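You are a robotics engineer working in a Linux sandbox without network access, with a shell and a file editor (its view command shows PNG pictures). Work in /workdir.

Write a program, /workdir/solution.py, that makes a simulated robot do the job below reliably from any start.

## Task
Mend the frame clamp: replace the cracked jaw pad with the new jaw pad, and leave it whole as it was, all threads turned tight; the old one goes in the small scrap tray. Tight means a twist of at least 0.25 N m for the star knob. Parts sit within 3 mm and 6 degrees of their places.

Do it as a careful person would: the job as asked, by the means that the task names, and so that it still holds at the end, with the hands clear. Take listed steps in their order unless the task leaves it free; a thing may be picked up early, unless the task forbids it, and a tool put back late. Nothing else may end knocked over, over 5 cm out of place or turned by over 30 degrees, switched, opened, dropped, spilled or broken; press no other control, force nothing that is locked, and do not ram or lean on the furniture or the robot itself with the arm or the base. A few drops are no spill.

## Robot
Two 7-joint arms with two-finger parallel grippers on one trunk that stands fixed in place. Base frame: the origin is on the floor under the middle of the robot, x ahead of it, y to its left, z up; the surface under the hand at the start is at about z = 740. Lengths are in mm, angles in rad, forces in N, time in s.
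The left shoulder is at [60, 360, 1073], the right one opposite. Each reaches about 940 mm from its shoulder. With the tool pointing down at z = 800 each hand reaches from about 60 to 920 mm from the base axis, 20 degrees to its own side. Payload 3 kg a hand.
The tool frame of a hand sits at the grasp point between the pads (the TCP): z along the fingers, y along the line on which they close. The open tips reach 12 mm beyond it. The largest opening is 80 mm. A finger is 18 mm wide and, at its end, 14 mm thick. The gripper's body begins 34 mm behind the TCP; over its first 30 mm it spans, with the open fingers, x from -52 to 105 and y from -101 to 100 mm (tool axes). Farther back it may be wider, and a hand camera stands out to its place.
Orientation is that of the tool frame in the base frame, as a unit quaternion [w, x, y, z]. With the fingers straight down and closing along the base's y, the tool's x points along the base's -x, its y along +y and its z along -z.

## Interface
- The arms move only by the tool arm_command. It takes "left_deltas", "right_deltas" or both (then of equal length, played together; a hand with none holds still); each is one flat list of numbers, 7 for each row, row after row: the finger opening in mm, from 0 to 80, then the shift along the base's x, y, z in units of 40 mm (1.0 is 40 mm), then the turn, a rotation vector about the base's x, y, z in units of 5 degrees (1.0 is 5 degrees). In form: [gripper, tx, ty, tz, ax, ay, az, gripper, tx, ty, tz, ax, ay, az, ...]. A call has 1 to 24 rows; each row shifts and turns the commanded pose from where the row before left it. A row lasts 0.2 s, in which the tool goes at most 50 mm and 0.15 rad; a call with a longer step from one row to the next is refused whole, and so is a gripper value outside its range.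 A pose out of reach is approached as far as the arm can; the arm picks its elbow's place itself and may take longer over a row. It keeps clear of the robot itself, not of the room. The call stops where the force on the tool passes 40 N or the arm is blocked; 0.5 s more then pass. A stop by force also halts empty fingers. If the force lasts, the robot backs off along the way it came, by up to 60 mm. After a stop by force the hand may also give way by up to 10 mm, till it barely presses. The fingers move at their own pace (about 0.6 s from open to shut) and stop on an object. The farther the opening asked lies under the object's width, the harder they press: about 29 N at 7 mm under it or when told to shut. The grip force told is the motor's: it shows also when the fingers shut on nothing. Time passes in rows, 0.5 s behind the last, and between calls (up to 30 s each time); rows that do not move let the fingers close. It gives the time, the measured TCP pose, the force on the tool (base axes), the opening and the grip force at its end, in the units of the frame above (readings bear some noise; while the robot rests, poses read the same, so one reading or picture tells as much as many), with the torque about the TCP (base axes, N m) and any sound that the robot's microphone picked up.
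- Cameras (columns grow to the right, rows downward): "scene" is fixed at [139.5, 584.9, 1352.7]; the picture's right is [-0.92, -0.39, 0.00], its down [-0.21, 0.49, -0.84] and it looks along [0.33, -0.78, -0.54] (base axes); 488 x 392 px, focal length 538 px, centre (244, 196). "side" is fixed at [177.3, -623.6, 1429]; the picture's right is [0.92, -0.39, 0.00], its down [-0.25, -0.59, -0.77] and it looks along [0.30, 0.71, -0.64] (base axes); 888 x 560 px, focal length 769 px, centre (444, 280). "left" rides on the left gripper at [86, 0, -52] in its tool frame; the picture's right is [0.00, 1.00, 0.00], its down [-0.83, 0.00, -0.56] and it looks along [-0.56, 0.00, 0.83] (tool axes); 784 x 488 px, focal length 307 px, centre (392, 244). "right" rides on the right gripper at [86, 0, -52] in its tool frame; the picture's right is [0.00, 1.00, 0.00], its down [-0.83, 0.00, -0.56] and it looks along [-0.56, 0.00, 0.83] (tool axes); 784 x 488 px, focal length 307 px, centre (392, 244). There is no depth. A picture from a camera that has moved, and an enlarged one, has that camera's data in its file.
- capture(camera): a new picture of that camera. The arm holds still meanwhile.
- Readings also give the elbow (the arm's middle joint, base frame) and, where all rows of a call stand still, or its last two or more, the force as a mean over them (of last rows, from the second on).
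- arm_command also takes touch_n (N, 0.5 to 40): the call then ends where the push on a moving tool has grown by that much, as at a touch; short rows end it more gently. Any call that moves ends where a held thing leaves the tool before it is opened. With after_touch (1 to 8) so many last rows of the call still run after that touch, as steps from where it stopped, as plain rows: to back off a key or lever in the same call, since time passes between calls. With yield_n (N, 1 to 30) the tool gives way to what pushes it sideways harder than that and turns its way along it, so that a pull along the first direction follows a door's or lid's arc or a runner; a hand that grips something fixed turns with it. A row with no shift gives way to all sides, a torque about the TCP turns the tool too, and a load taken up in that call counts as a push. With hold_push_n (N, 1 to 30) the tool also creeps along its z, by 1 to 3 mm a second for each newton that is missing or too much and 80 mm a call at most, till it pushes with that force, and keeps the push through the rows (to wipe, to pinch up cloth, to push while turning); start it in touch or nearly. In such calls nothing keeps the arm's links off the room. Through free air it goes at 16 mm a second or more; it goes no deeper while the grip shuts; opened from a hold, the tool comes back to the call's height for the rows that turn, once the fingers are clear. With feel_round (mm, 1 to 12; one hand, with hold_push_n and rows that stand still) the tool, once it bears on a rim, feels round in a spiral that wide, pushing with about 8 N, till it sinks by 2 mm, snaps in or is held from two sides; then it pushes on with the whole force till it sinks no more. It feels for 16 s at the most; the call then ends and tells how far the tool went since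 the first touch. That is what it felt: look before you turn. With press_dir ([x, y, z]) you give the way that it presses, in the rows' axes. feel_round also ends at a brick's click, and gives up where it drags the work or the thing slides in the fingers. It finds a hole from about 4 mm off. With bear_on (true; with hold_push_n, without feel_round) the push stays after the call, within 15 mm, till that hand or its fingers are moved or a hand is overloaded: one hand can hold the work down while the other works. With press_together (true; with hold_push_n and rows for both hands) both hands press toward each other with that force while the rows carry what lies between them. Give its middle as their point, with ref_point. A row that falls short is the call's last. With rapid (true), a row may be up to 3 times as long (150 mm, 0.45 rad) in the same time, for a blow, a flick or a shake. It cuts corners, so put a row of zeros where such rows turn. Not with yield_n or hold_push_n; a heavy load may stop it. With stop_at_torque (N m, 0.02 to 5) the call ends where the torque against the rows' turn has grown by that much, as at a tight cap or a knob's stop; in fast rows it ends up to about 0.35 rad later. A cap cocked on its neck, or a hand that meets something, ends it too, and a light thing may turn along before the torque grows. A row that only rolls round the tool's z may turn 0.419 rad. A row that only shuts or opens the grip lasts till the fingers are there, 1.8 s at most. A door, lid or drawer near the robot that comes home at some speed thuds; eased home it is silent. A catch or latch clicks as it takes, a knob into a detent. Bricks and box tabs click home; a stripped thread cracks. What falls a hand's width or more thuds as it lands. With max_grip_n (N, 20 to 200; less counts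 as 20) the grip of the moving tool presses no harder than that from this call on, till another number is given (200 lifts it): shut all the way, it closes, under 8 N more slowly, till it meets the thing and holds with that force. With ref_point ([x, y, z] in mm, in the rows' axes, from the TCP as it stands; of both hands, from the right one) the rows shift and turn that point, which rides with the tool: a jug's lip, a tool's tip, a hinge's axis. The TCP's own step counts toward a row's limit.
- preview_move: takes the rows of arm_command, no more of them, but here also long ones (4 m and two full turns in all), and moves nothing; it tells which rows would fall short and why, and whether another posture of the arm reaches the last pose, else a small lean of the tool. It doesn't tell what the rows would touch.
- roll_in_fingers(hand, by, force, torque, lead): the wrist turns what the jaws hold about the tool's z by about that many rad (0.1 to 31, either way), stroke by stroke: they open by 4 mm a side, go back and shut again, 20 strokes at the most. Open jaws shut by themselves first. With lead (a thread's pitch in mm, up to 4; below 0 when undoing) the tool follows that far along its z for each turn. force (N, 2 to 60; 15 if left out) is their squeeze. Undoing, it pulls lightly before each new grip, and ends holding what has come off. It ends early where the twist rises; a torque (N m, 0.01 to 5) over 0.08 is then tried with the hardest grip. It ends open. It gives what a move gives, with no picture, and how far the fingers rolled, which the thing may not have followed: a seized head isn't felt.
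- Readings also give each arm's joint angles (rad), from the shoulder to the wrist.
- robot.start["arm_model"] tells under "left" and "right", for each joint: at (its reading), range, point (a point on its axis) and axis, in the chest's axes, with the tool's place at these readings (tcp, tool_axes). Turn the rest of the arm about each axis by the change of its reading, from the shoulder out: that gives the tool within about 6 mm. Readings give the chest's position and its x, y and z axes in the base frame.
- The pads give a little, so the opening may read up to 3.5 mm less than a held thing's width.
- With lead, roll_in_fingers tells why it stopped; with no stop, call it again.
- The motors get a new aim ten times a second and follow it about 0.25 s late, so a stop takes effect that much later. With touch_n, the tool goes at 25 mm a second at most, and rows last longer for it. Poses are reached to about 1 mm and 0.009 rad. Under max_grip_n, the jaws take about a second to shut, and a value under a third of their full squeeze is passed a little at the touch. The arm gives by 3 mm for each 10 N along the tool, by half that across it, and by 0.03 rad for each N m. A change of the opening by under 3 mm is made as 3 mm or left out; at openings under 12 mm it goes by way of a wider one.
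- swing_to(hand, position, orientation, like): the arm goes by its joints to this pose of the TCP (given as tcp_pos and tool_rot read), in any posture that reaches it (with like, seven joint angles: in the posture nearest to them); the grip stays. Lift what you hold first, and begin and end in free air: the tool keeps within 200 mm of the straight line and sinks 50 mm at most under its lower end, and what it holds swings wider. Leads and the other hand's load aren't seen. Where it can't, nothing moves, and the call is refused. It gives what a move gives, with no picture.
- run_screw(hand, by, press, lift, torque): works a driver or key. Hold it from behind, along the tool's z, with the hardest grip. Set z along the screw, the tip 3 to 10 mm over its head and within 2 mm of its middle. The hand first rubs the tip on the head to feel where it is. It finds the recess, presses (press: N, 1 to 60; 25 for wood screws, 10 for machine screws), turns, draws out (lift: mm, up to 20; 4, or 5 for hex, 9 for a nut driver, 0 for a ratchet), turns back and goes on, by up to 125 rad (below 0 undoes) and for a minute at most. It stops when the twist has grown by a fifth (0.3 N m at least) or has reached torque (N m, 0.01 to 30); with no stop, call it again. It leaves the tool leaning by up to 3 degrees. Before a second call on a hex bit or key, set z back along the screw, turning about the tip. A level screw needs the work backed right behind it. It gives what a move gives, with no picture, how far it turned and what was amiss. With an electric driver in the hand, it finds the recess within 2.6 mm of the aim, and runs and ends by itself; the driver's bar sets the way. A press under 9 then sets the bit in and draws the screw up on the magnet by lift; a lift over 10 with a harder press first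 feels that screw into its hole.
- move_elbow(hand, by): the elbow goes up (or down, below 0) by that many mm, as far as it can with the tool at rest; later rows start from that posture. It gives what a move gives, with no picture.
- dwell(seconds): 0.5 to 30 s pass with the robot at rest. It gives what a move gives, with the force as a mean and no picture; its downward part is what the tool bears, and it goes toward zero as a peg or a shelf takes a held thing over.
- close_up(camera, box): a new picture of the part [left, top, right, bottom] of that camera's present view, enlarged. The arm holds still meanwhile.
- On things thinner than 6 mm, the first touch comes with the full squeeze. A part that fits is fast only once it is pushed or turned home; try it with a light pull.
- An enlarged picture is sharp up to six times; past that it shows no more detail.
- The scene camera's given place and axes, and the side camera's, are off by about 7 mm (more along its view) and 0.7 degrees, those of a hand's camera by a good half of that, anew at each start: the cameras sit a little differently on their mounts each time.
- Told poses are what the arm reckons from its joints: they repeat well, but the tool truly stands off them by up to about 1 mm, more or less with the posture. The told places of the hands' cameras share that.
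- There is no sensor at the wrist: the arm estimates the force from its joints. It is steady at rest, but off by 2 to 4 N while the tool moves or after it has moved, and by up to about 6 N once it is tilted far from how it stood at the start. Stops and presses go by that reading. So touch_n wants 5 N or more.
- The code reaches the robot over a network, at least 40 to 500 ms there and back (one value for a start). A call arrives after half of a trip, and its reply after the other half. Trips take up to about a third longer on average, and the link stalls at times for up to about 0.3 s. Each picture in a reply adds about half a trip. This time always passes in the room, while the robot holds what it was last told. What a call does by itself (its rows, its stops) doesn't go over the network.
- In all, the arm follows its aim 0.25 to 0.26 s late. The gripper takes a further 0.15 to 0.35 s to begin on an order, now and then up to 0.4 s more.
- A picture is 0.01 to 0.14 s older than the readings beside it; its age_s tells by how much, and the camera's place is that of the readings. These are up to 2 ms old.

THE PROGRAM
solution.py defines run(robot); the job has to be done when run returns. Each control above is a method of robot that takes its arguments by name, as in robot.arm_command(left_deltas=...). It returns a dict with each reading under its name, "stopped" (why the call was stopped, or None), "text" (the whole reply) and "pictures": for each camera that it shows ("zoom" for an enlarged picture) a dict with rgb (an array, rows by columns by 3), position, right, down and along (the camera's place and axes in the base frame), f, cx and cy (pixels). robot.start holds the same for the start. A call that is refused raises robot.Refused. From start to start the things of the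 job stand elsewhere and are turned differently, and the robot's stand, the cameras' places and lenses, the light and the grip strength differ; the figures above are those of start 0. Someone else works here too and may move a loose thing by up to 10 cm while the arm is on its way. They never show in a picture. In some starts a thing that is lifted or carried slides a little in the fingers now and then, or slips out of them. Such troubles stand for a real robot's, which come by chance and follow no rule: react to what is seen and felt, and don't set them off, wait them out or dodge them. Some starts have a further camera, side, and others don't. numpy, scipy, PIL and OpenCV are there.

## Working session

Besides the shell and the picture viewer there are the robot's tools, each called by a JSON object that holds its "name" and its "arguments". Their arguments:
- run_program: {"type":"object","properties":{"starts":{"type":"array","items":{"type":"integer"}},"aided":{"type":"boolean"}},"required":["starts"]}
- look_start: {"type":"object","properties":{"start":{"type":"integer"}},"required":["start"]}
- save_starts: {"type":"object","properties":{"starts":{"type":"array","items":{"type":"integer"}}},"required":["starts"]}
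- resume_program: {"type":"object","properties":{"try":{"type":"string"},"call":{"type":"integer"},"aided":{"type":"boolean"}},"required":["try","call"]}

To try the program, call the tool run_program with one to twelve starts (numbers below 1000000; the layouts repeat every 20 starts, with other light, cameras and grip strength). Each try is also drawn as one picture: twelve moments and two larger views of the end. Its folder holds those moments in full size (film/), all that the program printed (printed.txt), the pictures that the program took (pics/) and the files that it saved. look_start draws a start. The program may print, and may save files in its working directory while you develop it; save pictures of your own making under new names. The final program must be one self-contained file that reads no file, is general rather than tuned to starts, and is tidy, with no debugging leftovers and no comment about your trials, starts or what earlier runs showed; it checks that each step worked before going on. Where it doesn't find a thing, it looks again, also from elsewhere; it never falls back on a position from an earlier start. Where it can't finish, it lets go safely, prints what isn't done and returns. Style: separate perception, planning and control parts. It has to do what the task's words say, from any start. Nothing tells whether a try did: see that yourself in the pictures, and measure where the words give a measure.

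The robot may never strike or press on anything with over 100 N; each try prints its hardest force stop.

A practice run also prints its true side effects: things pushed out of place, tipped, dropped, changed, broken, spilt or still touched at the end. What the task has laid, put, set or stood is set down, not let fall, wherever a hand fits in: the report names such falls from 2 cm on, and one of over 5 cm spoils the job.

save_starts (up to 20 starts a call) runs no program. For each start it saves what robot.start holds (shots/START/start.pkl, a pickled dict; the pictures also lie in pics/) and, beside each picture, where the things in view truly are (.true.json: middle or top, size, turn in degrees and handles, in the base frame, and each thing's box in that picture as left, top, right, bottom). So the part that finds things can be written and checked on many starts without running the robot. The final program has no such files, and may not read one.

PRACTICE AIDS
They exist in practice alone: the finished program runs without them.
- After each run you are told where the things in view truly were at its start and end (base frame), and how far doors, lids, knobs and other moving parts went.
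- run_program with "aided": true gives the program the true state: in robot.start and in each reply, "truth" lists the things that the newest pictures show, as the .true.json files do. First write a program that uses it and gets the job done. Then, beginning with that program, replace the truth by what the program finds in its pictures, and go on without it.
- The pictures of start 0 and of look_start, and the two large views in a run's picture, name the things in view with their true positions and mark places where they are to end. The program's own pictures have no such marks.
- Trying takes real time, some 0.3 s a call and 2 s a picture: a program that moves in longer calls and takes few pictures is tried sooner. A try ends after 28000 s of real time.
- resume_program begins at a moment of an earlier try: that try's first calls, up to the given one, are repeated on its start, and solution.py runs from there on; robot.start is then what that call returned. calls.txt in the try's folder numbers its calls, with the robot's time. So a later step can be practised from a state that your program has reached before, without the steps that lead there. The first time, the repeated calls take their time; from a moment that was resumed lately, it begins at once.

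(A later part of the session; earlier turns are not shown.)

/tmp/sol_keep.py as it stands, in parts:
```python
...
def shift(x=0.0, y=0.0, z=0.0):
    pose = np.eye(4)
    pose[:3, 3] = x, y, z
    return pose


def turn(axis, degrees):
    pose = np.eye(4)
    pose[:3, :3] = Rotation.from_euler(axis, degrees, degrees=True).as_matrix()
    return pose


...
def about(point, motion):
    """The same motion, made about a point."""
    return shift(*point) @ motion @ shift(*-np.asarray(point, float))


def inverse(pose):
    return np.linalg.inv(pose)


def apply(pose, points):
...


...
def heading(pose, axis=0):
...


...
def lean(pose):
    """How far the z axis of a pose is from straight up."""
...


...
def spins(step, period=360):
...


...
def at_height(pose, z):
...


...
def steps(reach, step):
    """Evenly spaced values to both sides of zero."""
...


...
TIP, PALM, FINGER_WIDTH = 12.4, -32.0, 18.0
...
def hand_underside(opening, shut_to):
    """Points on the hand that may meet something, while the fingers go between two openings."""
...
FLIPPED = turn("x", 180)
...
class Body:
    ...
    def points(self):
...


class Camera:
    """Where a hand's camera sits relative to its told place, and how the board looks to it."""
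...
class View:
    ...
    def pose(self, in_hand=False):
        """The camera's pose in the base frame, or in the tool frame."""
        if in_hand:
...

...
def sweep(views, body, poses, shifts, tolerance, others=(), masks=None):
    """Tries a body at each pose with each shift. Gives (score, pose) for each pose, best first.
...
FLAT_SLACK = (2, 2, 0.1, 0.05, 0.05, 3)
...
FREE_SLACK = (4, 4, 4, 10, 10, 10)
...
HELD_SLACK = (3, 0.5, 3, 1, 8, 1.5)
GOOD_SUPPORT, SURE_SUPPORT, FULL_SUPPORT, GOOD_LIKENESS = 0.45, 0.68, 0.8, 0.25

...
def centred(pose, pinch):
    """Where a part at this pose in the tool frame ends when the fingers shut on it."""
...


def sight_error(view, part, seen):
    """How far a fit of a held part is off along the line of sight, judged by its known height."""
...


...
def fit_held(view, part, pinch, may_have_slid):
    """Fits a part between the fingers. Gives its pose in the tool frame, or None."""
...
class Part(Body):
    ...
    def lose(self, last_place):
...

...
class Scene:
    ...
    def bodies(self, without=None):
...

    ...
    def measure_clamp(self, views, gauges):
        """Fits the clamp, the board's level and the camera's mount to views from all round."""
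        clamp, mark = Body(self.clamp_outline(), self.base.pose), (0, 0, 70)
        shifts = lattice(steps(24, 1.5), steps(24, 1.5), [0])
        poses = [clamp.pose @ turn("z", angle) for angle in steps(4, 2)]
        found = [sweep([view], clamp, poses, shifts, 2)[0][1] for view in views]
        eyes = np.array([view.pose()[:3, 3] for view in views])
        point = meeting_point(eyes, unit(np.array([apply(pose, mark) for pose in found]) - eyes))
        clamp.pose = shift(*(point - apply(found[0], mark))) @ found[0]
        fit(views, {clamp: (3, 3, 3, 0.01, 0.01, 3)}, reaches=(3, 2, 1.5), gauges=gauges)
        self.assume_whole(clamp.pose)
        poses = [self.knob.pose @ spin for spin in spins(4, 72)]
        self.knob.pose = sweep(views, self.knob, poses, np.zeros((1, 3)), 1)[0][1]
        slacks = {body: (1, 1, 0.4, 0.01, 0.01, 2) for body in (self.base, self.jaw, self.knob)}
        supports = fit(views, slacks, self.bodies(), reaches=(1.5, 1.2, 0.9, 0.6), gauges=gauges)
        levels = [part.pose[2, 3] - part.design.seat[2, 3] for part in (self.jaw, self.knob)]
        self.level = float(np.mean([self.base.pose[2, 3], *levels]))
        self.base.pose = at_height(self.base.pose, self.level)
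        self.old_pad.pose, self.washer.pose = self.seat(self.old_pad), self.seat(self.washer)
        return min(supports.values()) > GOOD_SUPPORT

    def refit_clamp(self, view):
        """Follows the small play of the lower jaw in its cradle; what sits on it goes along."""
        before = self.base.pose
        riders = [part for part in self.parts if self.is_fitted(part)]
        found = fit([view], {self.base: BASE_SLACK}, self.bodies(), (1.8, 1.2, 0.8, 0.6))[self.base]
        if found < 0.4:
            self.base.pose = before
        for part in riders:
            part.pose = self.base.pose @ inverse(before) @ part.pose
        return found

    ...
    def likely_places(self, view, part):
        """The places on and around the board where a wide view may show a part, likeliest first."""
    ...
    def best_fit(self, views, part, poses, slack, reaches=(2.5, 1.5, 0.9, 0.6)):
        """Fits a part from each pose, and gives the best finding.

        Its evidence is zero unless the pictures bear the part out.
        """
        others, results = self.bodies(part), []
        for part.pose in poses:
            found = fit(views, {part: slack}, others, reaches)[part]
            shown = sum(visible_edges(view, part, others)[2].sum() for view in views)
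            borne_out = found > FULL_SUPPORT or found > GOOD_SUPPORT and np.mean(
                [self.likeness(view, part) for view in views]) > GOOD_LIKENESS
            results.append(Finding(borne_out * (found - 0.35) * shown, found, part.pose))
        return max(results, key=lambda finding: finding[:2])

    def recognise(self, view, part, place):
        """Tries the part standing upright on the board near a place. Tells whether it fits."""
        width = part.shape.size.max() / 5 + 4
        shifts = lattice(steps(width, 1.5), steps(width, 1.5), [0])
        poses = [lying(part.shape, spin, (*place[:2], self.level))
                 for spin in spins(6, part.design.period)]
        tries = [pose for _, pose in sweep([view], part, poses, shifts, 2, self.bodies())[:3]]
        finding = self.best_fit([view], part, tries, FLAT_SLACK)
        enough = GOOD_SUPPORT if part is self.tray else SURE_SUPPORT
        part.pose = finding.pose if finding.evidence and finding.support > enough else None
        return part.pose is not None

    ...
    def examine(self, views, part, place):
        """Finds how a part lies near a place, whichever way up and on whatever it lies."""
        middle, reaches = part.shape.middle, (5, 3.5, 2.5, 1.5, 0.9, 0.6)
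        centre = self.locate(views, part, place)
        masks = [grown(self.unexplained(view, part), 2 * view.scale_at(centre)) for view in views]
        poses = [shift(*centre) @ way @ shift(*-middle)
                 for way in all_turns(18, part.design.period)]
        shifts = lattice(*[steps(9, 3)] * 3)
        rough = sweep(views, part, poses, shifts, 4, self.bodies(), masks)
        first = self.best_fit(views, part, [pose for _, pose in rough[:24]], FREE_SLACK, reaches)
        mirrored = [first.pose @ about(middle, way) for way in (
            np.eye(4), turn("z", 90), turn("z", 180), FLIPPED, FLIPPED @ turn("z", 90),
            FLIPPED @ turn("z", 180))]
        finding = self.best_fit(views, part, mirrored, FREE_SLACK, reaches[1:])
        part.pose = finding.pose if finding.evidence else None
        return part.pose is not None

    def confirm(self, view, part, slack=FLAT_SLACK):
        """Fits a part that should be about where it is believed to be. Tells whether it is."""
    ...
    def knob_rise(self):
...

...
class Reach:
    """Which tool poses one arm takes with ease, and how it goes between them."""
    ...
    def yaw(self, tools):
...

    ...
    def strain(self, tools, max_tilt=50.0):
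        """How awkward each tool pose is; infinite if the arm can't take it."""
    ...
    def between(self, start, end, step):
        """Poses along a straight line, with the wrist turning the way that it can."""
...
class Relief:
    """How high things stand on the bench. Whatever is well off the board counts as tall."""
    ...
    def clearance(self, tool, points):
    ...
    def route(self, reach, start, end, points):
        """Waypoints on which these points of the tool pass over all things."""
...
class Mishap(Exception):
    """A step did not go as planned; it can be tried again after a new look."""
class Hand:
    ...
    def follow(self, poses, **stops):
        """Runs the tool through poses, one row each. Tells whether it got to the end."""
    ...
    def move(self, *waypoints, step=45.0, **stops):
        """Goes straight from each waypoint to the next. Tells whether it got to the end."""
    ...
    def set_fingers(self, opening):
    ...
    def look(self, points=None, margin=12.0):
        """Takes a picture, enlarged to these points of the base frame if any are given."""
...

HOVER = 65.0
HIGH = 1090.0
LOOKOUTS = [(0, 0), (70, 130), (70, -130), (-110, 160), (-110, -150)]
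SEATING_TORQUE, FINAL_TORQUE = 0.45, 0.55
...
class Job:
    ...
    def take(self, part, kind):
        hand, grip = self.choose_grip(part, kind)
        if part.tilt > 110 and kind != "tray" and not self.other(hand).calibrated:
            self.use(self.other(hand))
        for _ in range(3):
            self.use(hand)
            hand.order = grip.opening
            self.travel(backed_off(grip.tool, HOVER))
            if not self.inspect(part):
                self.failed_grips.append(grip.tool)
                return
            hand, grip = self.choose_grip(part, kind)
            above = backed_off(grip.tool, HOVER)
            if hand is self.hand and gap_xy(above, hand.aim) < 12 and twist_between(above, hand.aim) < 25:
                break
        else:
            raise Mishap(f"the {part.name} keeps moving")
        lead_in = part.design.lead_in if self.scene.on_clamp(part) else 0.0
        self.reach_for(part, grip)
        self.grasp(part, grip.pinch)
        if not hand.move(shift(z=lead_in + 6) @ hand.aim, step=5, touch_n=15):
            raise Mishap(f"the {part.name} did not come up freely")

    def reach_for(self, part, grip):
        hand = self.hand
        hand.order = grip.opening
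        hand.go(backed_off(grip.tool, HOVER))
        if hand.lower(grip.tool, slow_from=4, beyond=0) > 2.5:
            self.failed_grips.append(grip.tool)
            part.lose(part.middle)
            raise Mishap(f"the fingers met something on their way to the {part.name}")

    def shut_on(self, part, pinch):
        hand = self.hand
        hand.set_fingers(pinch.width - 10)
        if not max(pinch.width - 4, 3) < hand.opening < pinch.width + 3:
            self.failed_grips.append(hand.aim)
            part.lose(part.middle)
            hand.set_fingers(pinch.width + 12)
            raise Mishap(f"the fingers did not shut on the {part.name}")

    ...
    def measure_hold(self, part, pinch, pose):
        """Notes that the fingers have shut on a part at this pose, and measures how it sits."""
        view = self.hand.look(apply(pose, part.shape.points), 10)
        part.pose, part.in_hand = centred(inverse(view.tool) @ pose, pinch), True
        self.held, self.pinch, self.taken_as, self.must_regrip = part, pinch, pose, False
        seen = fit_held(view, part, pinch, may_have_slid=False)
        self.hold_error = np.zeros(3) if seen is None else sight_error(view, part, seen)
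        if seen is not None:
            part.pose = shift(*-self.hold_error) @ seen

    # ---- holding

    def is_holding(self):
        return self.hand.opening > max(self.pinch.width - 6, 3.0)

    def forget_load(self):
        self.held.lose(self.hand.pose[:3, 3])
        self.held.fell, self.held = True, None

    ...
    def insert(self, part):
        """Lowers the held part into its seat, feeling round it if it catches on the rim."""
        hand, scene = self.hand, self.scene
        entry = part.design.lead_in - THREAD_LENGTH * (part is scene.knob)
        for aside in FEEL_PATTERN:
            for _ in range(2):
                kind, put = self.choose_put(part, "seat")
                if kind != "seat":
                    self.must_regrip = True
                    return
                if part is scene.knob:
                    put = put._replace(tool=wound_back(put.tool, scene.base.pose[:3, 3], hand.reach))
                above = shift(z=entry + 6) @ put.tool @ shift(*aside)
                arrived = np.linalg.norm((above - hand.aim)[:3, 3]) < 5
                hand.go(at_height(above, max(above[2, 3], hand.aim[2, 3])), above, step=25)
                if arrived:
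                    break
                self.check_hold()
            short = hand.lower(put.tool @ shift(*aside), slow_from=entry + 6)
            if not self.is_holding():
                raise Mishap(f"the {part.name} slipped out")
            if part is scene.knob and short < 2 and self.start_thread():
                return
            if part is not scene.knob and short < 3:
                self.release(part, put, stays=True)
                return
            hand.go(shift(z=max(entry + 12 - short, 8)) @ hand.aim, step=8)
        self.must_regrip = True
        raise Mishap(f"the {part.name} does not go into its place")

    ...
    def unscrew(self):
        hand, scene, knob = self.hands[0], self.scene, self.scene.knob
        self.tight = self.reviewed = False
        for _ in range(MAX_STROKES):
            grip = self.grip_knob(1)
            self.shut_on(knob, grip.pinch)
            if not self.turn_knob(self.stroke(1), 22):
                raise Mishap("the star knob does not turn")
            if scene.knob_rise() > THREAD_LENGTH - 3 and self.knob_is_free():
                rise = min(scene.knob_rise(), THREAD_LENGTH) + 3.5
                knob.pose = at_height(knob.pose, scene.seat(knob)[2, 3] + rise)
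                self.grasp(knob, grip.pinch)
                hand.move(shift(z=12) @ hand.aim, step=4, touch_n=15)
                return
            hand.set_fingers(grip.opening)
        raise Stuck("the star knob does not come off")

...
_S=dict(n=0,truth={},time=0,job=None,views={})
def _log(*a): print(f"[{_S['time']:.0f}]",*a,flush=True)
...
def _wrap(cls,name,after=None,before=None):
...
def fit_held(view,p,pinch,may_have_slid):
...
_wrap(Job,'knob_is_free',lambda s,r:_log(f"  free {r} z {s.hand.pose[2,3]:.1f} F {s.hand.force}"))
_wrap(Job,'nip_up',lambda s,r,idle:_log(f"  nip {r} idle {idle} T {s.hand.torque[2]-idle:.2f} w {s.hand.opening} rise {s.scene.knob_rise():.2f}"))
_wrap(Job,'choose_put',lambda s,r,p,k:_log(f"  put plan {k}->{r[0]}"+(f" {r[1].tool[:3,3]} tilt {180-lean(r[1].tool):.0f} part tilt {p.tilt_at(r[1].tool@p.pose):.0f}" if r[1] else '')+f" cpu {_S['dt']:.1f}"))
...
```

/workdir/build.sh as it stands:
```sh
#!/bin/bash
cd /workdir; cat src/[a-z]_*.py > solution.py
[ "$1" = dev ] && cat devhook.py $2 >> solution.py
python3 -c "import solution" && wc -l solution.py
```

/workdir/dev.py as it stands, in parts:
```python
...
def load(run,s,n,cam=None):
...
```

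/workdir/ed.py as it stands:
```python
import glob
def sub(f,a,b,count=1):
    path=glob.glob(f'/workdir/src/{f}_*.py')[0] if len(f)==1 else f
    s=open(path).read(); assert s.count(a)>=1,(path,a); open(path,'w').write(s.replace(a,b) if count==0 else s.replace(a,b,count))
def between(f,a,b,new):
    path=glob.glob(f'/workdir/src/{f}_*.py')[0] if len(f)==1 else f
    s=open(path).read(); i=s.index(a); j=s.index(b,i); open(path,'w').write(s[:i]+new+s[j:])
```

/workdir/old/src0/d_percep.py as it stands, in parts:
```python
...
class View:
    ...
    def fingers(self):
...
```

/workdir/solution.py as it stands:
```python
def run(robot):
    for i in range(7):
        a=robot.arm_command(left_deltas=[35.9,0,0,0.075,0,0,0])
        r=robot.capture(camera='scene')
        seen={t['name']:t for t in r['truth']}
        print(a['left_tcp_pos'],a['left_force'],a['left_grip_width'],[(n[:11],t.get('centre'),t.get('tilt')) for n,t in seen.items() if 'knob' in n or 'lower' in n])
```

```bash
cd /workdir && cp /tmp/sol_keep.py solution.py && cat dev.py | head -50; cat > /tmp/p.py <<'EOF'
from dev import *
v21,sc,tr=load(23,8,21); v22,sc2,_=load(23,8,22)
print(v21.tool.round(2)); print(v22.tool.round(2))
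R=Reach('left'); print(R.yaw(v21.tool),R.yaw(v22.tool))
k=sc2.knob; print(k.pose.round(1),k.in_hand)
rel=Relief(sc2)
pts=hand_underside(45.6,45.6); load_=k.points[::3]; pts=np.concatenate([pts,load_,load_+(0,0,TIP-load_[:,2].min())])
start=shift(z=12)@v21.tool
way=rel.route(R,start,v22.tool,pts)
for w in way: print(w[:3,3],R.yaw(w))
c=[start,*way]
for a,b in zip(c,c[1:]):
    for p in R.between(a,b,45): print(p[:3,3].round(1),round(R.yaw(p)),round(rel.clearance(p,hand_underside(45.6,45.6)),1),round(rel.clearance(p,load_+(0,0,16.3)),1))
EOF
PYTHONPATH=. python3 /tmp/p.py
```

```text
import pickle,numpy as np,cv2,sys,glob,os,time,json
for _f in [0]:
    exec(compile(''.join(open(f).read() for f in sorted(glob.glob('/workdir/src/[a-z]_*.py'))),'solution_all.py','exec'),globals())
def draw(view,bodies,sc=1,name=''):
    im=cv2.resize(view.rgb[:,:,::-1].copy(),None,fx=sc,fy=sc,interpolation=cv2.INTER_CUBIC)
    for b in bodies:
        if b.pose is None: continue
        pts,along,l=visible_edges(view,b,[x for x in bodies if x.pose is not None])
        for (u,v) in (view.pixels(pts)+0.5)*sc-0.5:
            cv2.circle(im,(int(round(u*16)),int(round(v*16))),14,(255,0,255),-1,cv2.LINE_AA,4)
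    cv2.putText(im,name,(3,20),0,0.7,(0,255,255),2)
    return im
def sheet(ims,cols,out='v/a.png',sc=1):
    ims=list(ims); h,w=ims[0].shape[:2]
    ims=[cv2.resize(i,(int(w*sc),int(h*sc)),interpolation=cv2.INTER_AREA) for i in ims]
    while len(ims)%cols: ims.append(np.zeros_like(ims[0]))
    cv2.imwrite(out,np.vstack([np.hstack(ims[i:i+cols]) for i in range(0,len(ims),cols)]))
def show(T): return f"{np.round(T[:3,3],2)} rv={np.round(np.degrees(rotation_vector(T)),2)}"
def data(s,run='010'):
    out,tr=pickle.load(open(f'runs/{run}_start{s}/data.pkl','rb')); L,R=Camera(),Camera()
    return {n:View(p,R if n[0]=='r' else L,w) for n,(p,w) in out.items()},tr
def load(run,s,n,cam=None):
    d=pickle.load(open(f'runs/{run:03d}_start{s}/v{n:03d}.pkl','rb'))
    cam=cam or Camera(); cam.correction=d['corr']; cam.wood=d['wood']
    v=View(d['pic'],cam,d['opening']); sc=Scene(); sc.level=d['level']; sc.base.pose=d['base']
    sc.board=np.unpackbits(d['board'])[:sc.board.size].reshape(sc.board.shape)>0
    if 'bare' in d: sc.bare=np.unpackbits(d['bare'])[:sc.board.size].reshape(sc.board.shape)>0
    for p in sc.parts+[sc.tray]: p.pose,p.in_hand=d['parts'][p.name]
    return v,sc,d['truth']
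np.set_printoptions(suppress=True,precision=2,linewidth=200)Traceback (most recent call last):
  File "/tmp/p.py", line 1, in <module>
    from dev import *
  File "/workdir/dev.py", line 1, in <module>
    import pickle,numpy as np,cv2,sys,glob,os,time,json
ModuleNotFoundError: No module named 'cv2'
```

```bash
cd /workdir && PYTHONPATH=.:$PYTHONPATH python3 /tmp/p.py
```

```text
[[ -0.48  -0.88   0.   487.6 ]
 [ -0.88   0.48  -0.    69.7 ]
 [  0.    -0.    -1.   854.94]
 [  0.     0.     0.     1.  ]]
[[ -1.    -0.06   0.   401.11]
 [ -0.06   1.     0.    70.53]
 [ -0.     0.    -1.   811.15]
 [  0.     0.     0.     1.  ]]
61.63604990034577 3.290685345321009
[[ 1.   0.3 -0.   0.1]
 [ 0.3 -1.  -0.  -1.9]
 [-0.  -0.  -1.  19.4]
 [ 0.   0.   0.   1. ]] True
[487.6   69.7  883.93] 61.63604990034577
[401.11  70.53 883.93] 3.290685345321009
[401.11  70.53 811.15] 3.290685345321009
[487.6  69.7 883.9] 62 52.8 23.7
[476.8  69.8 883.9] 54 47.0 13.7
[466.   69.9 883.9] 47 47.0 23.7
[455.2  70.  883.9] 40 47.0 29.5
[444.4  70.1 883.9] 32 52.9 41.5
[433.5  70.2 883.9] 25 90.4 99.7
[422.7  70.3 883.9] 18 97.3 99.7
[411.9  70.4 883.9] 11 106.3 99.7
[401.1  70.5 883.9] 3 123.0 99.7
[401.1  70.5 847.5] 3 86.6 63.3
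[401.1  70.5 811.1] 3 50.2 26.9
```

```bash
cd /workdir && cat > solution.py <<'EOF'
def run(robot):
    def show(a):
        r=robot.capture(camera='scene')
        seen={t['name']:t for t in r['truth']}
        print(a['left_tcp_pos'],a['left_force'],a['left_grip_width'],a['stopped'],[(n[:11],t.get('centre'),t.get('tilt')) for n,t in seen.items() if 'knob' in n or 'lower' in n])
    show(robot.arm_command(left_deltas=[35.9,0,0,17/40,0,0,0]+[35.9,-10.8/40,0,0,0,0,-7.3/5]*2))
    show(robot.arm_command(left_deltas=[35.9,-10.8/40,0,0,0,0,-7.3/5]*6))
    show(robot.arm_command(left_deltas=[35.9,0,0,-36.4/40,0,0,0]*2))
EOF
```

```text
(no output)
```

{"name": "resume_program", "arguments": {"try": "023_start8", "call": 89, "aided": true}}

```text
start 8: the program ran to its end; ended at 178 s after 6 calls; force stops 0; side effects: clamp knob is still touched; picture: runs/026_start8/film.png
truly, at the start (base frame, mm): new jaw pad middle [484.0, 210.0, 764.0], turned -127.0 degrees; clamp upper jaw middle [490.0, 83.0, 810.0], turned -90.0 degrees; thrust washer middle [490.0, 69.0, 822.0], turned -90.0 degrees; star knob middle [488.0, 69.0, 839.0], turned -90.0 degrees; cracked jaw pad middle [490.0, 120.0, 784.0], turned -90.0 degrees; clamp scrap top [520.0, -135.0, 753.0], turned -90.0 degrees; small scrap tray middle [520.0, -135.0, 763.0], turned -90.0 degrees; frame clamp leaflet middle [771.0, -7.0, 873.0], turned -101.0 degrees; folded green t-shirt middle [674.0, -444.0, 769.0], turned -89.0 degrees; clamp lower jaw middle [490.0, 47.0, 792.0], turned -90.0 degrees; folded green t-shirt middle [691.0, -439.0, 749.0], turned -91.0 degrees; frame clamp kit board middle [445.0, 70.0, 751.0], turned -90.0 degrees
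truly, at the end (base frame, mm): new jaw pad middle [484.0, 210.0, 764.0], turned -127.0 degrees; clamp upper jaw middle [499.0, 83.0, 813.0], turned -95.0 degrees; thrust washer middle [498.0, 69.0, 825.0], turned -86.0 degrees; star knob middle [401.0, 66.0, 791.0], turned -33.0 degrees; cracked jaw pad middle [494.0, 119.0, 788.0], turned -92.0 degrees; clamp scrap top [520.0, -135.0, 753.0], turned -90.0 degrees; frame clamp kit board middle [445.0, 70.0, 751.0], turned -90.0 degrees; clamp lower jaw middle [493.0, 47.0, 796.0], turned -91.0 degrees; small scrap tray middle [520.0, -135.0, 763.0], turned -90.0 degrees; frame clamp leaflet middle [771.0, -7.0, 873.0], turned -101.0 degrees; folded green t-shirt middle [674.0, -444.0, 769.0], turned -89.0 degrees; folded green t-shirt middle [691.0, -439.0, 749.0], turned -91.0 degrees
[466.5, 69.8, 884.4] [0.4, 0.5, -0.8] 44.9 None [('star knob', [468.0, 67.0, 863.0], 0), ('clamp lower', [493.0, 47.0, 796.0], 9)]
[400.8, 70.0, 884.1] [1.2, 1.5, 2.2] 44.9 None [('star knob', [401.0, 67.0, 863.0], 0), ('clamp lower', [493.0, 47.0, 796.0], 9)]
[401.3, 69.9, 811.7] [-1.0, 2.8, 1.0] 44.9 None [('star knob', [401.0, 66.0, 791.0], 0), ('clamp lower', [493.0, 47.0, 796.0], 9)]
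```

```bash
cd /workdir && cp /tmp/sol_keep.py solution.py && grep -h "held upper jaw sup \[0.[56]" runs/02[0-3]_start*/log.txt | cut -c1-200 | head -5; cat > /tmp/e1.py <<'EOF'
from ed import *
sub('e','GOOD_SUPPORT, SURE_SUPPORT, FULL_SUPPORT, GOOD_LIKENESS = 0.45, 0.68, 0.8, 0.25',
'''FAIR_SUPPORT, GOOD_SUPPORT, SURE_SUPPORT, FULL_SUPPORT = 0.42, 0.54, 0.68, 0.8
GOOD_LIKENESS = 0.25''')
sub('e','return min(supports.values()) > GOOD_SUPPORT','return min(supports.values()) > FAIR_SUPPORT')
sub('e','        if found < 0.4:','        if found < FAIR_SUPPORT:')
sub('e','''        others, results = self.bodies(part), []
''','''        others, results = self.bodies(part), []
        least = FAIR_SUPPORT if part is self.tray else GOOD_SUPPORT
''')
sub('e','found > FULL_SUPPORT or found > GOOD_SUPPORT and','found > FULL_SUPPORT or found > least and')
sub('e','''        enough = GOOD_SUPPORT if part is self.tray else SURE_SUPPORT
        part.pose = finding.pose if finding.evidence and finding.support > enough else None
''','''        is_sure = finding.evidence and (part is self.tray or finding.support > SURE_SUPPORT)
        part.pose = finding.pose if is_sure else None
''')
between('e','''        first = self.best_fit(views, part, [pose''','''        part.pose = finding.pose if finding.evidence else None
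        return part.pose is not None

    def confirm''','''        first = self.best_fit(views, part, [pose for _, pose in rough[:24]], FREE_SLACK, reaches)
        mirrored = [first.pose @ about(middle, way @ spin)
                    for way in (np.eye(4), FLIPPED) for spin in spins(90, 270)]
        slides = np.outer(steps(part.shape.size[0] / 2, 1.5), first.pose[:3, 0])
        slid = sweep(views, part, mirrored, slides, 1.5, self.bodies())
        finding = self.best_fit(views, part, [pose for _, pose in slid], FREE_SLACK, reaches[1:])
''')
sub('e','width = part.shape.size.max() / 5 + 4','width = part.shape.size.max() / 3.5 + 2')
# lifting clear
sub('h','HOVER = 65.0\n','HOVER = 65.0\nSLIDE_ROOM = 28.0\n')
between('h','''        if not hand.move(shift(z=lead_in + 6)''','''    def reach_for''','''        self.lift(lead_in)

    def lift(self, lead_in):
        """Lifts the held part gently, so far that it is clear even if it slides in the fingers."""
        hand = self.hand
        if not hand.move(shift(z=lead_in + SLIDE_ROOM) @ hand.aim, step=5, touch_n=15):
            raise Mishap(f"the {self.held.name} did not come up freely")

''')
sub('h','''                hand.move(shift(z=12) @ hand.aim, step=4, touch_n=15)
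''','''                self.lift(0.0)
''')
between('h','''    def shut_on(self''','''    # ---- holding''','''    def give_up_grip(self, part, pinch):
        hand = self.hand
        self.failed_grips.append(hand.aim)
        part.lose(hand.pose[:3, 3])
        hand.set_fingers(max(pinch.width, hand.opening) + 12)
        raise Mishap(f"the fingers did not get the {part.name} as they should")

    def shut_on(self, part, pinch):
        self.hand.set_fingers(pinch.width - 10)
        if not max(pinch.width - 4, 3) < self.hand.opening < pinch.width + 3:
            self.give_up_grip(part, pinch)

    def grasp(self, part, pinch):
        self.shut_on(part, pinch)
        if not self.measure_hold(part, pinch, part.pose):
            self.held = None
            self.give_up_grip(part, pinch)

    def measure_hold(self, part, pinch, pose):
        """Notes that the fingers have shut on a part at this pose. Tells whether it is seen so."""
        view = self.hand.look(apply(pose, part.shape.points), 10)
        part.pose, part.in_hand = centred(inverse(view.tool) @ pose, pinch), True
        seen = fit_held(view, part, pinch, may_have_slid=False)
        self.held, self.pinch, self.taken_as = part, pinch, pose
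        self.hold_error, self.must_regrip = np.zeros(3), seen is None
        if seen is not None:
            self.hold_error = sight_error(view, part, seen)
            part.pose = shift(*-self.hold_error) @ seen
        return seen is not None

''')
sub('h','''        if seen is not None:
            part.pose = shift(*-self.hold_error) @ seen
        return view
''','''        if seen is None:
            self.must_regrip = True
        else:
            part.pose = shift(*-self.hold_error) @ seen
        return view
''')
sub('h','''                if kind != "seat":
                    self.must_regrip = True
                    return
''','''                if kind != "seat" or self.must_regrip:
                    self.must_regrip = True
                    return
''')
sub('devhook.py','''_wrap(Job,'nip_up',''','''_wrap(Job,'turn_knob',lambda s,r,deg,*a,**k:_S.setdefault('tq',[]).append(round(float(s.hand.torque[2]),2)) if abs(deg)<4 else _S.__setitem__('tq',[]))
_wrap(Job,'nip_up',''')
sub('devhook.py','''rise {s.scene.knob_rise():.2f}"))''','''rise {s.scene.knob_rise():.2f} {_S.get('tq')}"))''')
EOF
PYTHONPATH=.:$PYTHONPATH python3 /tmp/e1.py && cat > t6.py <<'EOF'
from dev import *
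def test(run,s,n0,name,count=4):
    cam=Camera(); L=[load(run,s,n,cam) for n in range(n0,n0+count)]
    views=[l[0] for l in L]; sc=L[-1][1]; tr=L[-1][2]
    p=getattr(sc,name); t=[x for k,x in tr.items() if p.name in k][0]
    wide=load(run,s,n0-1,cam)[0]; p.pose=None; p.last_place=np.array(t['centre'])
    place=sc.likely_places(wide,p)[0]
    t0=time.time(); r=sc.examine(views,p,place)
    f=sc.best_fit(views,p,[p.pose],FLAT_SLACK) if r else None
    print(run,s,n0,name,r,f'{time.time()-t0:.0f}s',*(() if not r else ('err',np.array(t['centre'])-p.middle,'yaw %.0f'%heading(p.pose),t['yaw'],'lean %.0f'%lean(p.pose),t['tilt'],'sup %.2f'%f.support)))
if __name__=='__main__':
    for a in [(23,8,26,'washer'),(23,8,41,'old_pad'),(23,8,68,'jaw'),(23,8,74,'jaw'),(23,8,92,'jaw')]: test(*a)
EOF
python3 t6.py
```

```text
[305]   v58 held upper jaw sup [0.64] w 43.5 change [-0.29  0.01  4.88] rot [-0.16 -0.01  0.01] [490.35 -16.31 845.41] yaw 90.4 lean 0.5 | true-est [-0.35  0.31 -0.41] yaw -90.0 tilt 1
[255]   v43 held upper jaw sup [0.52] w 43.5 change [-0.64  0.04  6.99] rot [-0.14 -0.07  0.02] [490.51 -17.44 868.15] yaw 90.1 lean 0.2 | true-est [-0.51  0.44 -0.15] yaw -90.0 tilt 0
[266]   v35 held upper jaw sup [0.68] w 45.6 change [-0.48  0.3   0.34] rot [ 0.21 -1.02  0.19] [499.61  82.64 810.17] yaw 89.7 lean 2.4 | true-est [-0.61  0.36  2.83] yaw -90.0 tilt 9
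[272]   v36 held upper jaw sup [0.5] w 45.6 change [-0.76  0.03  0.41] rot [0.41 0.16 0.06] [339.8   47.64 798.75] yaw 74.9 lean 0.4 | true-est [0.2  1.36 3.25] yaw -105.0 tilt 10
[1234]   v168 held upper jaw sup [0.59] w 43.9 change [-0.98  0.11 -0.32] rot [-0.87  1.61 -0.45] [335.73  13.01 758.02] yaw 74.8 lean 1.1 | true-est [-0.73 -3.01 -0.02] yaw -105.0 tilt 0
23 8 26 washer True 6s err [-0.02  0.29  0.04] yaw -99 -97.0 lean 8 9 sup 0.89
23 8 41 old_pad True 38s err [0.34 1.12 1.13] yaw -131 -131.0 lean 179 180 sup 0.86
23 8 68 jaw True 99s err [0.14 0.83 0.55] yaw 76 -104.0 lean 0 0 sup 0.85
23 8 74 jaw True 95s err [0.25 0.73 0.85] yaw 76 -104.0 lean 1 0 sup 0.85
23 8 92 jaw True 99s err [0.1  1.19 0.71] yaw 75 -105.0 lean 1 0 sup 0.83
```

```bash
cd /workdir && cat > chaos.py <<'EOF'


# ======== chaos (development only)
_C=dict(plan=None,count={})
_travel=Job.travel
def _chaos_travel(s,tool):
    hand=s.hand
    if _C['plan'] is None:
        r=np.random.default_rng(int(sum(hand.robot.start['left_tcp_pos'])*10+sum(hand.robot.start['right_tcp_pos'])*7)+SEED)
        _C['r']=r; names=['star knob','thrust washer','upper jaw','cracked jaw pad','new jaw pad']
        _C['plan']=[(n,int(r.integers(0,2)) if 'pad' not in n else 0) for n in r.choice(names,2,replace=False,p=[.27,.15,.25,.1,.23])]
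        _log('EVENT chaos plan',_C['plan'])
    if s.held is not None and _C.get('last') is not s.taken_as:
        _C['last']=s.taken_as; n=s.held.name; k=_C['count'][n]=_C['count'].get(n,-1)+1
        if (n,k) in _C['plan']:
            r=_C['r']; u=r.uniform(0,1); start=hand.aim
            poses=hand.reach.between(start,tool,5); mid=poses[min(int(u*len(poses)),len(poses)-1)]
            tilt=r.uniform(25,60)*(r.random()<0.6)
            mid=at_height(mid,max(start[2,3],tool[2,3]))
            if tilt: mid=shift(z=35)@mid@turn('y',tilt*r.choice([-1,1]))
            if not np.isfinite(hand.reach.strain(mid,70)): mid=at_height(poses[min(int(u*len(poses)),len(poses)-1)],max(start[2,3],tool[2,3]))
            _travel(s,mid); order=hand.order
            _log(f'EVENT chaos drop {n} at {hand.pose[:3,3]} tilt {180-lean(hand.pose):.0f}')
            hand.set_fingers(hand.opening+16); hand.follow([hand.aim]*2); hand.set_fingers(order)
            raise Mishap('chaos')
    _travel(s,tool)
Job.travel=_chaos_travel
SEED=0
EOF
./build.sh dev chaos.py
```

```text
2240 solution.py
```

{"name": "run_program", "arguments": {"starts": [20,21,22,23,24,25,26,27], "aided": true}}

```text
start 20: the program ran to its end; ended at 591 s after 314 calls; force stops 0; side effects: none; picture: runs/027_start20/film.png
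truly, at the start (base frame, mm): new jaw pad middle [386.0, 81.0, 764.0], turned -54.0 degrees; clamp upper jaw middle [490.0, -17.0, 810.0], turned -90.0 degrees; thrust washer middle [490.0, -31.0, 822.0], turned -90.0 degrees; star knob middle [489.0, -31.0, 839.0], turned -90.0 degrees; cracked jaw pad middle [490.0, 20.0, 784.0], turned -90.0 degrees; clamp scrap top [520.0, -235.0, 753.0], turned -90.0 degrees; small scrap tray middle [520.0, -235.0, 763.0], turned -90.0 degrees; clamp lower jaw middle [490.0, -53.0, 792.0], turned -90.0 degrees; frame clamp kit board middle [445.0, -30.0, 751.0], turned -90.0 degrees; folded green t-shirt middle [674.0, -544.0, 769.0], turned -89.0 degrees; folded green t-shirt middle [691.0, -539.0, 749.0], turned -91.0 degrees; frame clamp leaflet middle [777.0, -75.0, 873.0], turned -92.0 degrees; green crew t-shirt middle [644.0, 509.0, 797.0], its own corners (two of the hem, then the upper outer ends) [[552.0, 545.0, 746.0], [591.0, 515.0, 745.0], [536.0, 420.0, 754.0], [555.0, 480.0, 745.0]], the middle of its top edge [682.0, 504.0, 841.0], 11% lying open; shirt basket middle [640.0, 510.0, 762.0], turned 90.0 degrees
truly, at the end (base frame, mm): new jaw pad middle [490.0, 21.0, 784.0], turned -90.0 degrees; clamp upper jaw middle [489.0, -17.0, 810.0], turned -91.0 degrees; thrust washer middle [489.0, -31.0, 822.0], turned -91.0 degrees; star knob middle [488.0, -31.0, 839.0], turned -77.0 degrees; cracked jaw pad middle [521.0, -236.0, 768.0], turned -135.0 degrees; clamp scrap top [520.0, -235.0, 753.0], turned -90.0 degrees; green crew t-shirt middle [644.0, 509.0, 797.0], its own corners (two of the hem, then the upper outer ends) [[552.0, 545.0, 746.0], [591.0, 515.0, 745.0], [536.0, 420.0, 754.0], [555.0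, 480.0, 745.0]], the middle of its top edge [682.0, 504.0, 841.0], 11% lying open; shirt basket middle [640.0, 510.0, 762.0], turned 90.0 degrees; folded green t-shirt middle [674.0, -544.0, 769.0], turned -89.0 degrees; folded green t-shirt middle [691.0, -539.0, 749.0], turned -91.0 degrees; small scrap tray middle [520.0, -235.0, 763.0], turned -90.0 degrees
Trying again: chaos.
Trying again: chaos.
The clamp is mended and the cracked pad is in the scrap tray.

start 21: the program ran to its end; ended at 758 s after 405 calls; force stops 0; side effects: none; picture: runs/027_start21/film.png
truly, at the start (base frame, mm): new jaw pad middle [392.0, 4.0, 764.0], turned 26.0 degrees; clamp upper jaw middle [490.0, -17.0, 810.0], turned -90.0 degrees; thrust washer middle [490.0, -31.0, 822.0], turned -90.0 degrees; star knob middle [489.0, -31.0, 839.0], turned -90.0 degrees; cracked jaw pad middle [490.0, 20.0, 784.0], turned -90.0 degrees; clamp scrap top [520.0, -235.0, 753.0], turned -90.0 degrees; small scrap tray middle [520.0, -235.0, 763.0], turned -90.0 degrees; frame clamp leaflet middle [743.0, 68.0, 873.0], turned -95.0 degrees; folded green t-shirt middle [674.0, -544.0, 769.0], turned -89.0 degrees; folded green t-shirt middle [691.0, -539.0, 749.0], turned -91.0 degrees; clamp lower jaw middle [490.0, -53.0, 792.0], turned -90.0 degrees; green crew t-shirt middle [644.0, 509.0, 797.0], its own corners (two of the hem, then the upper outer ends) [[552.0, 545.0, 746.0], [591.0, 515.0, 745.0], [536.0, 420.0, 754.0], [555.0, 480.0, 745.0]], the middle of its top edge [682.0, 504.0, 841.0], 11% lying open; frame clamp kit board middle [445.0, -30.0, 751.0], turned -90.0 degrees
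truly, at the end (base frame, mm): new jaw pad middle [492.0, 19.0, 784.0], turned -91.0 degrees; clamp upper jaw middle [491.0, -19.0, 810.0], turned -92.0 degrees; thrust washer middle [490.0, -33.0, 822.0], turned -94.0 degrees; star knob middle [489.0, -31.0, 839.0], turned -122.0 degrees; cracked jaw pad middle [519.0, -236.0, 768.0], turned -135.0 degrees; clamp scrap top [520.0, -235.0, 753.0], turned -90.0 degrees; green crew t-shirt middle [644.0, 509.0, 797.0], its own corners (two of the hem, then the upper outer ends) [[552.0, 545.0, 746.0], [591.0, 515.0, 745.0], [536.0, 420.0, 754.0], [555.0, 480.0, 745.0]], the middle of its top edge [682.0, 504.0, 841.0], 11% lying open; shirt basket middle [640.0, 510.0, 762.0], turned 90.0 degrees; folded green t-shirt middle [674.0, -544.0, 769.0], turned -89.0 degrees; small scrap tray middle [520.0, -235.0, 763.0], turned -90.0 degrees; folded green t-shirt middle [691.0, -539.0, 749.0], turned -91.0 degrees
Trying again: chaos.
Trying again: chaos.
The clamp is mended and the cracked pad is in the scrap tray.

start 22: the program ran to its end; ended at 401 s after 236 calls; force stops 0; side effects: none; picture: runs/027_start22/film.png
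truly, at the start (base frame, mm): new jaw pad middle [497.0, 148.0, 764.0], turned 159.0 degrees; clamp upper jaw middle [590.0, -67.0, 810.0], turned -90.0 degrees; thrust washer middle [590.0, -81.0, 822.0], turned -90.0 degrees; star knob middle [589.0, -81.0, 839.0], turned -90.0 degrees; cracked jaw pad middle [590.0, -30.0, 784.0], turned -90.0 degrees; clamp scrap top [620.0, -285.0, 753.0], turned -90.0 degrees; green crew t-shirt middle [744.0, 459.0, 797.0], its own corners (two of the hem, then the upper outer ends) [[652.0, 495.0, 746.0], [691.0, 465.0, 745.0], [636.0, 370.0, 754.0], [655.0, 430.0, 745.0]], the middle of its top edge [782.0, 454.0, 841.0], 11% lying open; small scrap tray middle [620.0, -285.0, 763.0], turned -90.0 degrees; shirt basket middle [740.0, 460.0, 762.0], turned 90.0 degrees; clamp lower jaw middle [590.0, -103.0, 792.0], turned -90.0 degrees; frame clamp kit board middle [545.0, -80.0, 751.0], turned -90.0 degrees
truly, at the end (base frame, mm): new jaw pad middle [590.0, -28.0, 784.0], turned 90.0 degrees; clamp upper jaw middle [589.0, -66.0, 810.0], turned -90.0 degrees; thrust washer middle [589.0, -80.0, 822.0], turned -148.0 degrees; star knob middle [553.0, -171.0, 772.0], turned -86.0 degrees; cracked jaw pad middle [618.0, -284.0, 768.0], turned -30.0 degrees; clamp scrap top [620.0, -285.0, 753.0], turned -90.0 degrees
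Trying again: chaos.
Trying again: chaos.
Trying again: the star knob has fallen where no hand can take it.
Stopping: no hand can take the star knob where it lies.
Not done: the star knob is not in its place; the star knob has not been tightened.

start 23: the program ran to its end; ended at 727 s after 318 calls; force stops 0; side effects: none; picture: runs/027_start23/film.png
truly, at the start (base frame, mm): new jaw pad middle [374.0, 173.0, 764.0], turned -135.0 degrees; clamp upper jaw middle [490.0, -17.0, 810.0], turned -90.0 degrees; thrust washer middle [490.0, -31.0, 822.0], turned -90.0 degrees; star knob middle [489.0, -31.0, 839.0], turned -90.0 degrees; cracked jaw pad middle [490.0, 20.0, 784.0], turned -90.0 degrees; clamp scrap top [520.0, -235.0, 753.0], turned -90.0 degrees; frame clamp leaflet middle [741.0, 18.0, 873.0], turned -93.0 degrees; small scrap tray middle [520.0, -235.0, 763.0], turned -90.0 degrees; clamp lower jaw middle [490.0, -53.0, 792.0], turned -90.0 degrees; green crew t-shirt middle [644.0, 509.0, 797.0], its own corners (two of the hem, then the upper outer ends) [[553.0, 545.0, 746.0], [592.0, 515.0, 745.0], [537.0, 420.0, 754.0], [555.0, 480.0, 745.0]], the middle of its top edge [682.0, 504.0, 841.0], 11% lying open; frame clamp kit board middle [445.0, -30.0, 751.0], turned -90.0 degrees
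truly, at the end (base frame, mm): new jaw pad middle [490.0, 20.0, 784.0], turned -90.0 degrees; clamp upper jaw middle [491.0, -17.0, 810.0], turned -90.0 degrees; thrust washer middle [426.0, 23.0, 752.0], turned 99.0 degrees; star knob middle [477.0, 108.0, 763.0], turned -108.0 degrees; cracked jaw pad middle [522.0, -234.0, 768.0], turned -135.0 degrees; clamp scrap top [520.0, -235.0, 753.0], turned -90.0 degrees; green crew t-shirt middle [644.0, 509.0, 797.0], its own corners (two of the hem, then the upper outer ends) [[553.0, 545.0, 746.0], [592.0, 515.0, 745.0], [537.0, 420.0, 754.0], [555.0, 480.0, 745.0]], the middle of its top edge [682.0, 504.0, 841.0], 11% lying open; shirt basket middle [640.0, 510.0, 762.0], turned 90.0 degrees; folded green t-shirt middle [674.0, -544.0, 769.0], turned -89.0 degrees; folded green t-shirt middle [691.0, -539.0, 749.0], turned -91.0 degrees; small scrap tray middle [520.0, -235.0, 763.0], turned -90.0 degrees
Trying again: chaos.
Trying again: chaos.
Trying again: the fingers met something on their way to the upper jaw.
Trying again: the fingers met something on their way to the upper jaw.
Trying again: the fingers met something on their way to the upper jaw.
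Trying again: the fingers met something on their way to the upper jaw.
Trying again: the thrust washer has fallen where no hand can take it.
Stopping: no hand can take the thrust washer where it lies.
Not done: the thrust washer is not in its place; the star knob is not in its place; the star knob has not been tightened.

start 24: the program ran to its end; ended at 704 s after 425 calls; force stops 0; side effects: none; picture: runs/027_start24/film.png
truly, at the start (base frame, mm): new jaw pad middle [475.0, 110.0, 764.0], turned 75.0 degrees; clamp upper jaw middle [540.0, 133.0, 810.0], turned -90.0 degrees; thrust washer middle [540.0, 119.0, 822.0], turned -90.0 degrees; star knob middle [539.0, 119.0, 839.0], turned -90.0 degrees; cracked jaw pad middle [540.0, 170.0, 784.0], turned -90.0 degrees; clamp scrap top [570.0, -85.0, 753.0], turned -90.0 degrees; clamp lower jaw middle [540.0, 97.0, 792.0], turned -90.0 degrees; small scrap tray middle [570.0, -85.0, 763.0], turned -90.0 degrees; frame clamp kit board middle [495.0, 120.0, 751.0], turned -90.0 degrees; frame clamp leaflet middle [813.0, 39.0, 873.0], turned -91.0 degrees
truly, at the end (base frame, mm): new jaw pad middle [529.0, 169.0, 796.0], turned 95.0 degrees; clamp upper jaw middle [530.0, 129.0, 818.0], turned -86.0 degrees; thrust washer middle [529.0, 113.0, 829.0], turned -96.0 degrees; star knob middle [635.0, 75.0, 770.0], turned 141.0 degrees; cracked jaw pad middle [572.0, -84.0, 768.0], turned -135.0 degrees; clamp scrap top [570.0, -85.0, 753.0], turned -90.0 degrees; green crew t-shirt middle [694.0, 659.0, 797.0], its own corners (two of the hem, then the upper outer ends) [[603.0, 695.0, 746.0], [642.0, 665.0, 745.0], [587.0, 570.0, 754.0], [605.0, 630.0, 745.0]], the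 middle of its top edge [732.0, 654.0, 841.0], 11% lying open
Trying again: chaos.
Trying again: chaos.
Trying again: the star knob does not turn.
Trying again: the star knob is not where it should be.
Trying again: the star knob does not go into its place.
Trying again: the star knob does not go into its place.
Trying again: the star knob is not where it should be.
Stopping: no hand can take the star knob where it lies.
Not done: the star knob is not in its place; the star knob has not been tightened.

start 25: the program ran to its end; ended at 650 s after 361 calls; force stops 0; side effects: none; picture: runs/027_start25/film.png
truly, at the start (base frame, mm): new jaw pad middle [491.0, 168.0, 764.0], turned -61.0 degrees; clamp upper jaw middle [540.0, 33.0, 810.0], turned -90.0 degrees; thrust washer middle [540.0, 19.0, 822.0], turned -90.0 degrees; star knob middle [539.0, 19.0, 839.0], turned -90.0 degrees; cracked jaw pad middle [540.0, 70.0, 784.0], turned -90.0 degrees; clamp scrap top [570.0, -185.0, 753.0], turned -90.0 degrees; small scrap tray middle [570.0, -185.0, 763.0], turned -90.0 degrees; frame clamp leaflet middle [795.0, 115.0, 873.0], turned -85.0 degrees; clamp lower jaw middle [540.0, -3.0, 792.0], turned -90.0 degrees; frame clamp kit board middle [495.0, 20.0, 751.0], turned -90.0 degrees
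truly, at the end (base frame, mm): new jaw pad middle [540.0, 70.0, 784.0], turned 89.0 degrees; clamp upper jaw middle [540.0, 32.0, 810.0], turned -91.0 degrees; thrust washer middle [540.0, 18.0, 822.0], turned -90.0 degrees; star knob middle [540.0, 17.0, 839.0], turned -2.0 degrees; cracked jaw pad middle [572.0, -185.0, 768.0], turned -134.0 degrees; clamp scrap top [570.0, -185.0, 753.0], turned -90.0 degrees; green crew t-shirt middle [694.0, 559.0, 797.0], its own corners (two of the hem, then the upper outer ends) [[603.0, 595.0, 746.0], [642.0, 565.0, 745.0], [587.0, 470.0, 754.0], [605.0, 530.0, 745.0]], the middle of its top edge [732.0, 554.0, 841.0], 11% lying open
Trying again: chaos.
Trying again: chaos.
The clamp is mended and the cracked pad is in the scrap tray.

start 26: the program ran to its end; ended at 360 s after 206 calls; force stops 0; side effects: none; picture: runs/027_start26/film.png
truly, at the start (base frame, mm): new jaw pad middle [492.0, 177.0, 764.0], turned -52.0 degrees; clamp upper jaw middle [490.0, -67.0, 810.0], turned -90.0 degrees; thrust washer middle [490.0, -81.0, 822.0], turned -90.0 degrees; star knob middle [489.0, -81.0, 839.0], turned -90.0 degrees; cracked jaw pad middle [490.0, -30.0, 784.0], turned -90.0 degrees; clamp scrap top [520.0, -285.0, 753.0], turned -90.0 degrees; small scrap tray middle [520.0, -285.0, 763.0], turned -90.0 degrees; clamp lower jaw middle [490.0, -103.0, 792.0], turned -90.0 degrees; frame clamp kit board middle [445.0, -80.0, 751.0], turned -90.0 degrees; green crew t-shirt middle [644.0, 459.0, 797.0], its own corners (two of the hem, then the upper outer ends) [[552.0, 495.0, 746.0], [591.0, 465.0, 745.0], [536.0, 370.0, 754.0], [555.0, 430.0, 745.0]], the middle of its top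 edge [682.0, 454.0, 841.0], 11% lying open; frame clamp leaflet middle [770.0, -31.0, 873.0], turned -88.0 degrees; shirt basket middle [640.0, 460.0, 762.0], turned 90.0 degrees
truly, at the end (base frame, mm): new jaw pad middle [490.0, -29.0, 784.0], turned -90.0 degrees; clamp upper jaw middle [491.0, -66.0, 810.0], turned -90.0 degrees; thrust washer middle [450.0, -163.0, 752.0], turned -89.0 degrees; star knob middle [478.0, 58.0, 763.0], turned -108.0 degrees; cracked jaw pad middle [520.0, -272.0, 768.0], turned -135.0 degrees; clamp scrap top [520.0, -285.0, 753.0], turned -90.0 degrees; green crew t-shirt middle [644.0, 459.0, 797.0], its own corners (two of the hem, then the upper outer ends) [[552.0, 495.0, 746.0], [591.0, 465.0, 745.0], [536.0, 370.0, 754.0], [555.0, 430.0, 745.0]], the middle of its top edge [682.0, 454.0, 841.0], 11% lying open; small scrap tray middle [520.0, -285.0, 763.0], turned -90.0 degrees; shirt basket middle [640.0, 460.0, 762.0], turned 90.0 degrees; folded green t-shirt middle [674.0, -594.0, 769.0], turned -89.0 degrees; folded green t-shirt middle [691.0, -589.0, 749.0], turned -91.0 degrees
Trying again: chaos.
Trying again: the thrust washer has fallen where no hand can take it.
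Stopping: no hand can take the thrust washer where it lies.
Not done: the thrust washer is not in its place; the star knob is not in its place; the star knob has not been tightened.

start 27: the program ran to its end; ended at 535 s after 299 calls; force stops 0; side effects: none; picture: runs/027_start27/film.png
truly, at the start (base frame, mm): new jaw pad middle [441.0, 174.0, 764.0], turned 139.0 degrees; clamp upper jaw middle [490.0, -17.0, 810.0], turned -90.0 degrees; thrust washer middle [490.0, -31.0, 822.0], turned -90.0 degrees; star knob middle [489.0, -31.0, 839.0], turned -90.0 degrees; cracked jaw pad middle [490.0, 20.0, 784.0], turned -90.0 degrees; clamp scrap top [520.0, -235.0, 753.0], turned -90.0 degrees; small scrap tray middle [520.0, -235.0, 763.0], turned -90.0 degrees; clamp lower jaw middle [490.0, -53.0, 792.0], turned -90.0 degrees; frame clamp kit board middle [445.0, -30.0, 751.0], turned -90.0 degrees; frame clamp leaflet middle [789.0, -5.0, 873.0], turned -88.0 degrees; green crew t-shirt middle [644.0, 509.0, 797.0], its own corners (two of the hem, then the upper outer ends) [[552.0, 545.0, 746.0], [591.0, 515.0, 745.0], [536.0, 420.0, 754.0], [555.0, 480.0, 745.0]], the middle of its top edge [682.0, 504.0, 841.0], 11% lying open
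truly, at the end (base frame, mm): new jaw pad middle [491.0, 20.0, 784.0], turned 89.0 degrees; clamp upper jaw middle [491.0, -17.0, 810.0], turned -91.0 degrees; thrust washer middle [490.0, -32.0, 822.0], turned -119.0 degrees; star knob middle [490.0, -32.0, 839.0], turned -8.0 degrees; cracked jaw pad middle [521.0, -233.0, 768.0], turned -135.0 degrees; clamp scrap top [520.0, -235.0, 753.0], turned -90.0 degrees; green crew t-shirt middle [644.0, 509.0, 797.0], its own corners (two of the hem, then the upper outer ends) [[552.0, 545.0, 746.0], [591.0, 515.0, 745.0], [536.0, 420.0, 754.0], [555.0, 480.0, 745.0]], the middle of its top edge [682.0, 504.0, 841.0], 11% lying open; shirt basket middle [640.0, 510.0, 762.0], turned 90.0 degrees; folded green t-shirt middle [674.0, -544.0, 769.0], turned -89.0 degrees; folded green t-shirt middle [691.0, -539.0, 749.0], turned -91.0 degrees; small scrap tray middle [520.0, -235.0, 763.0], turned -90.0 degrees
Trying again: chaos.
Trying again: chaos.
The clamp is mended and the cracked pad is in the scrap tray.
```

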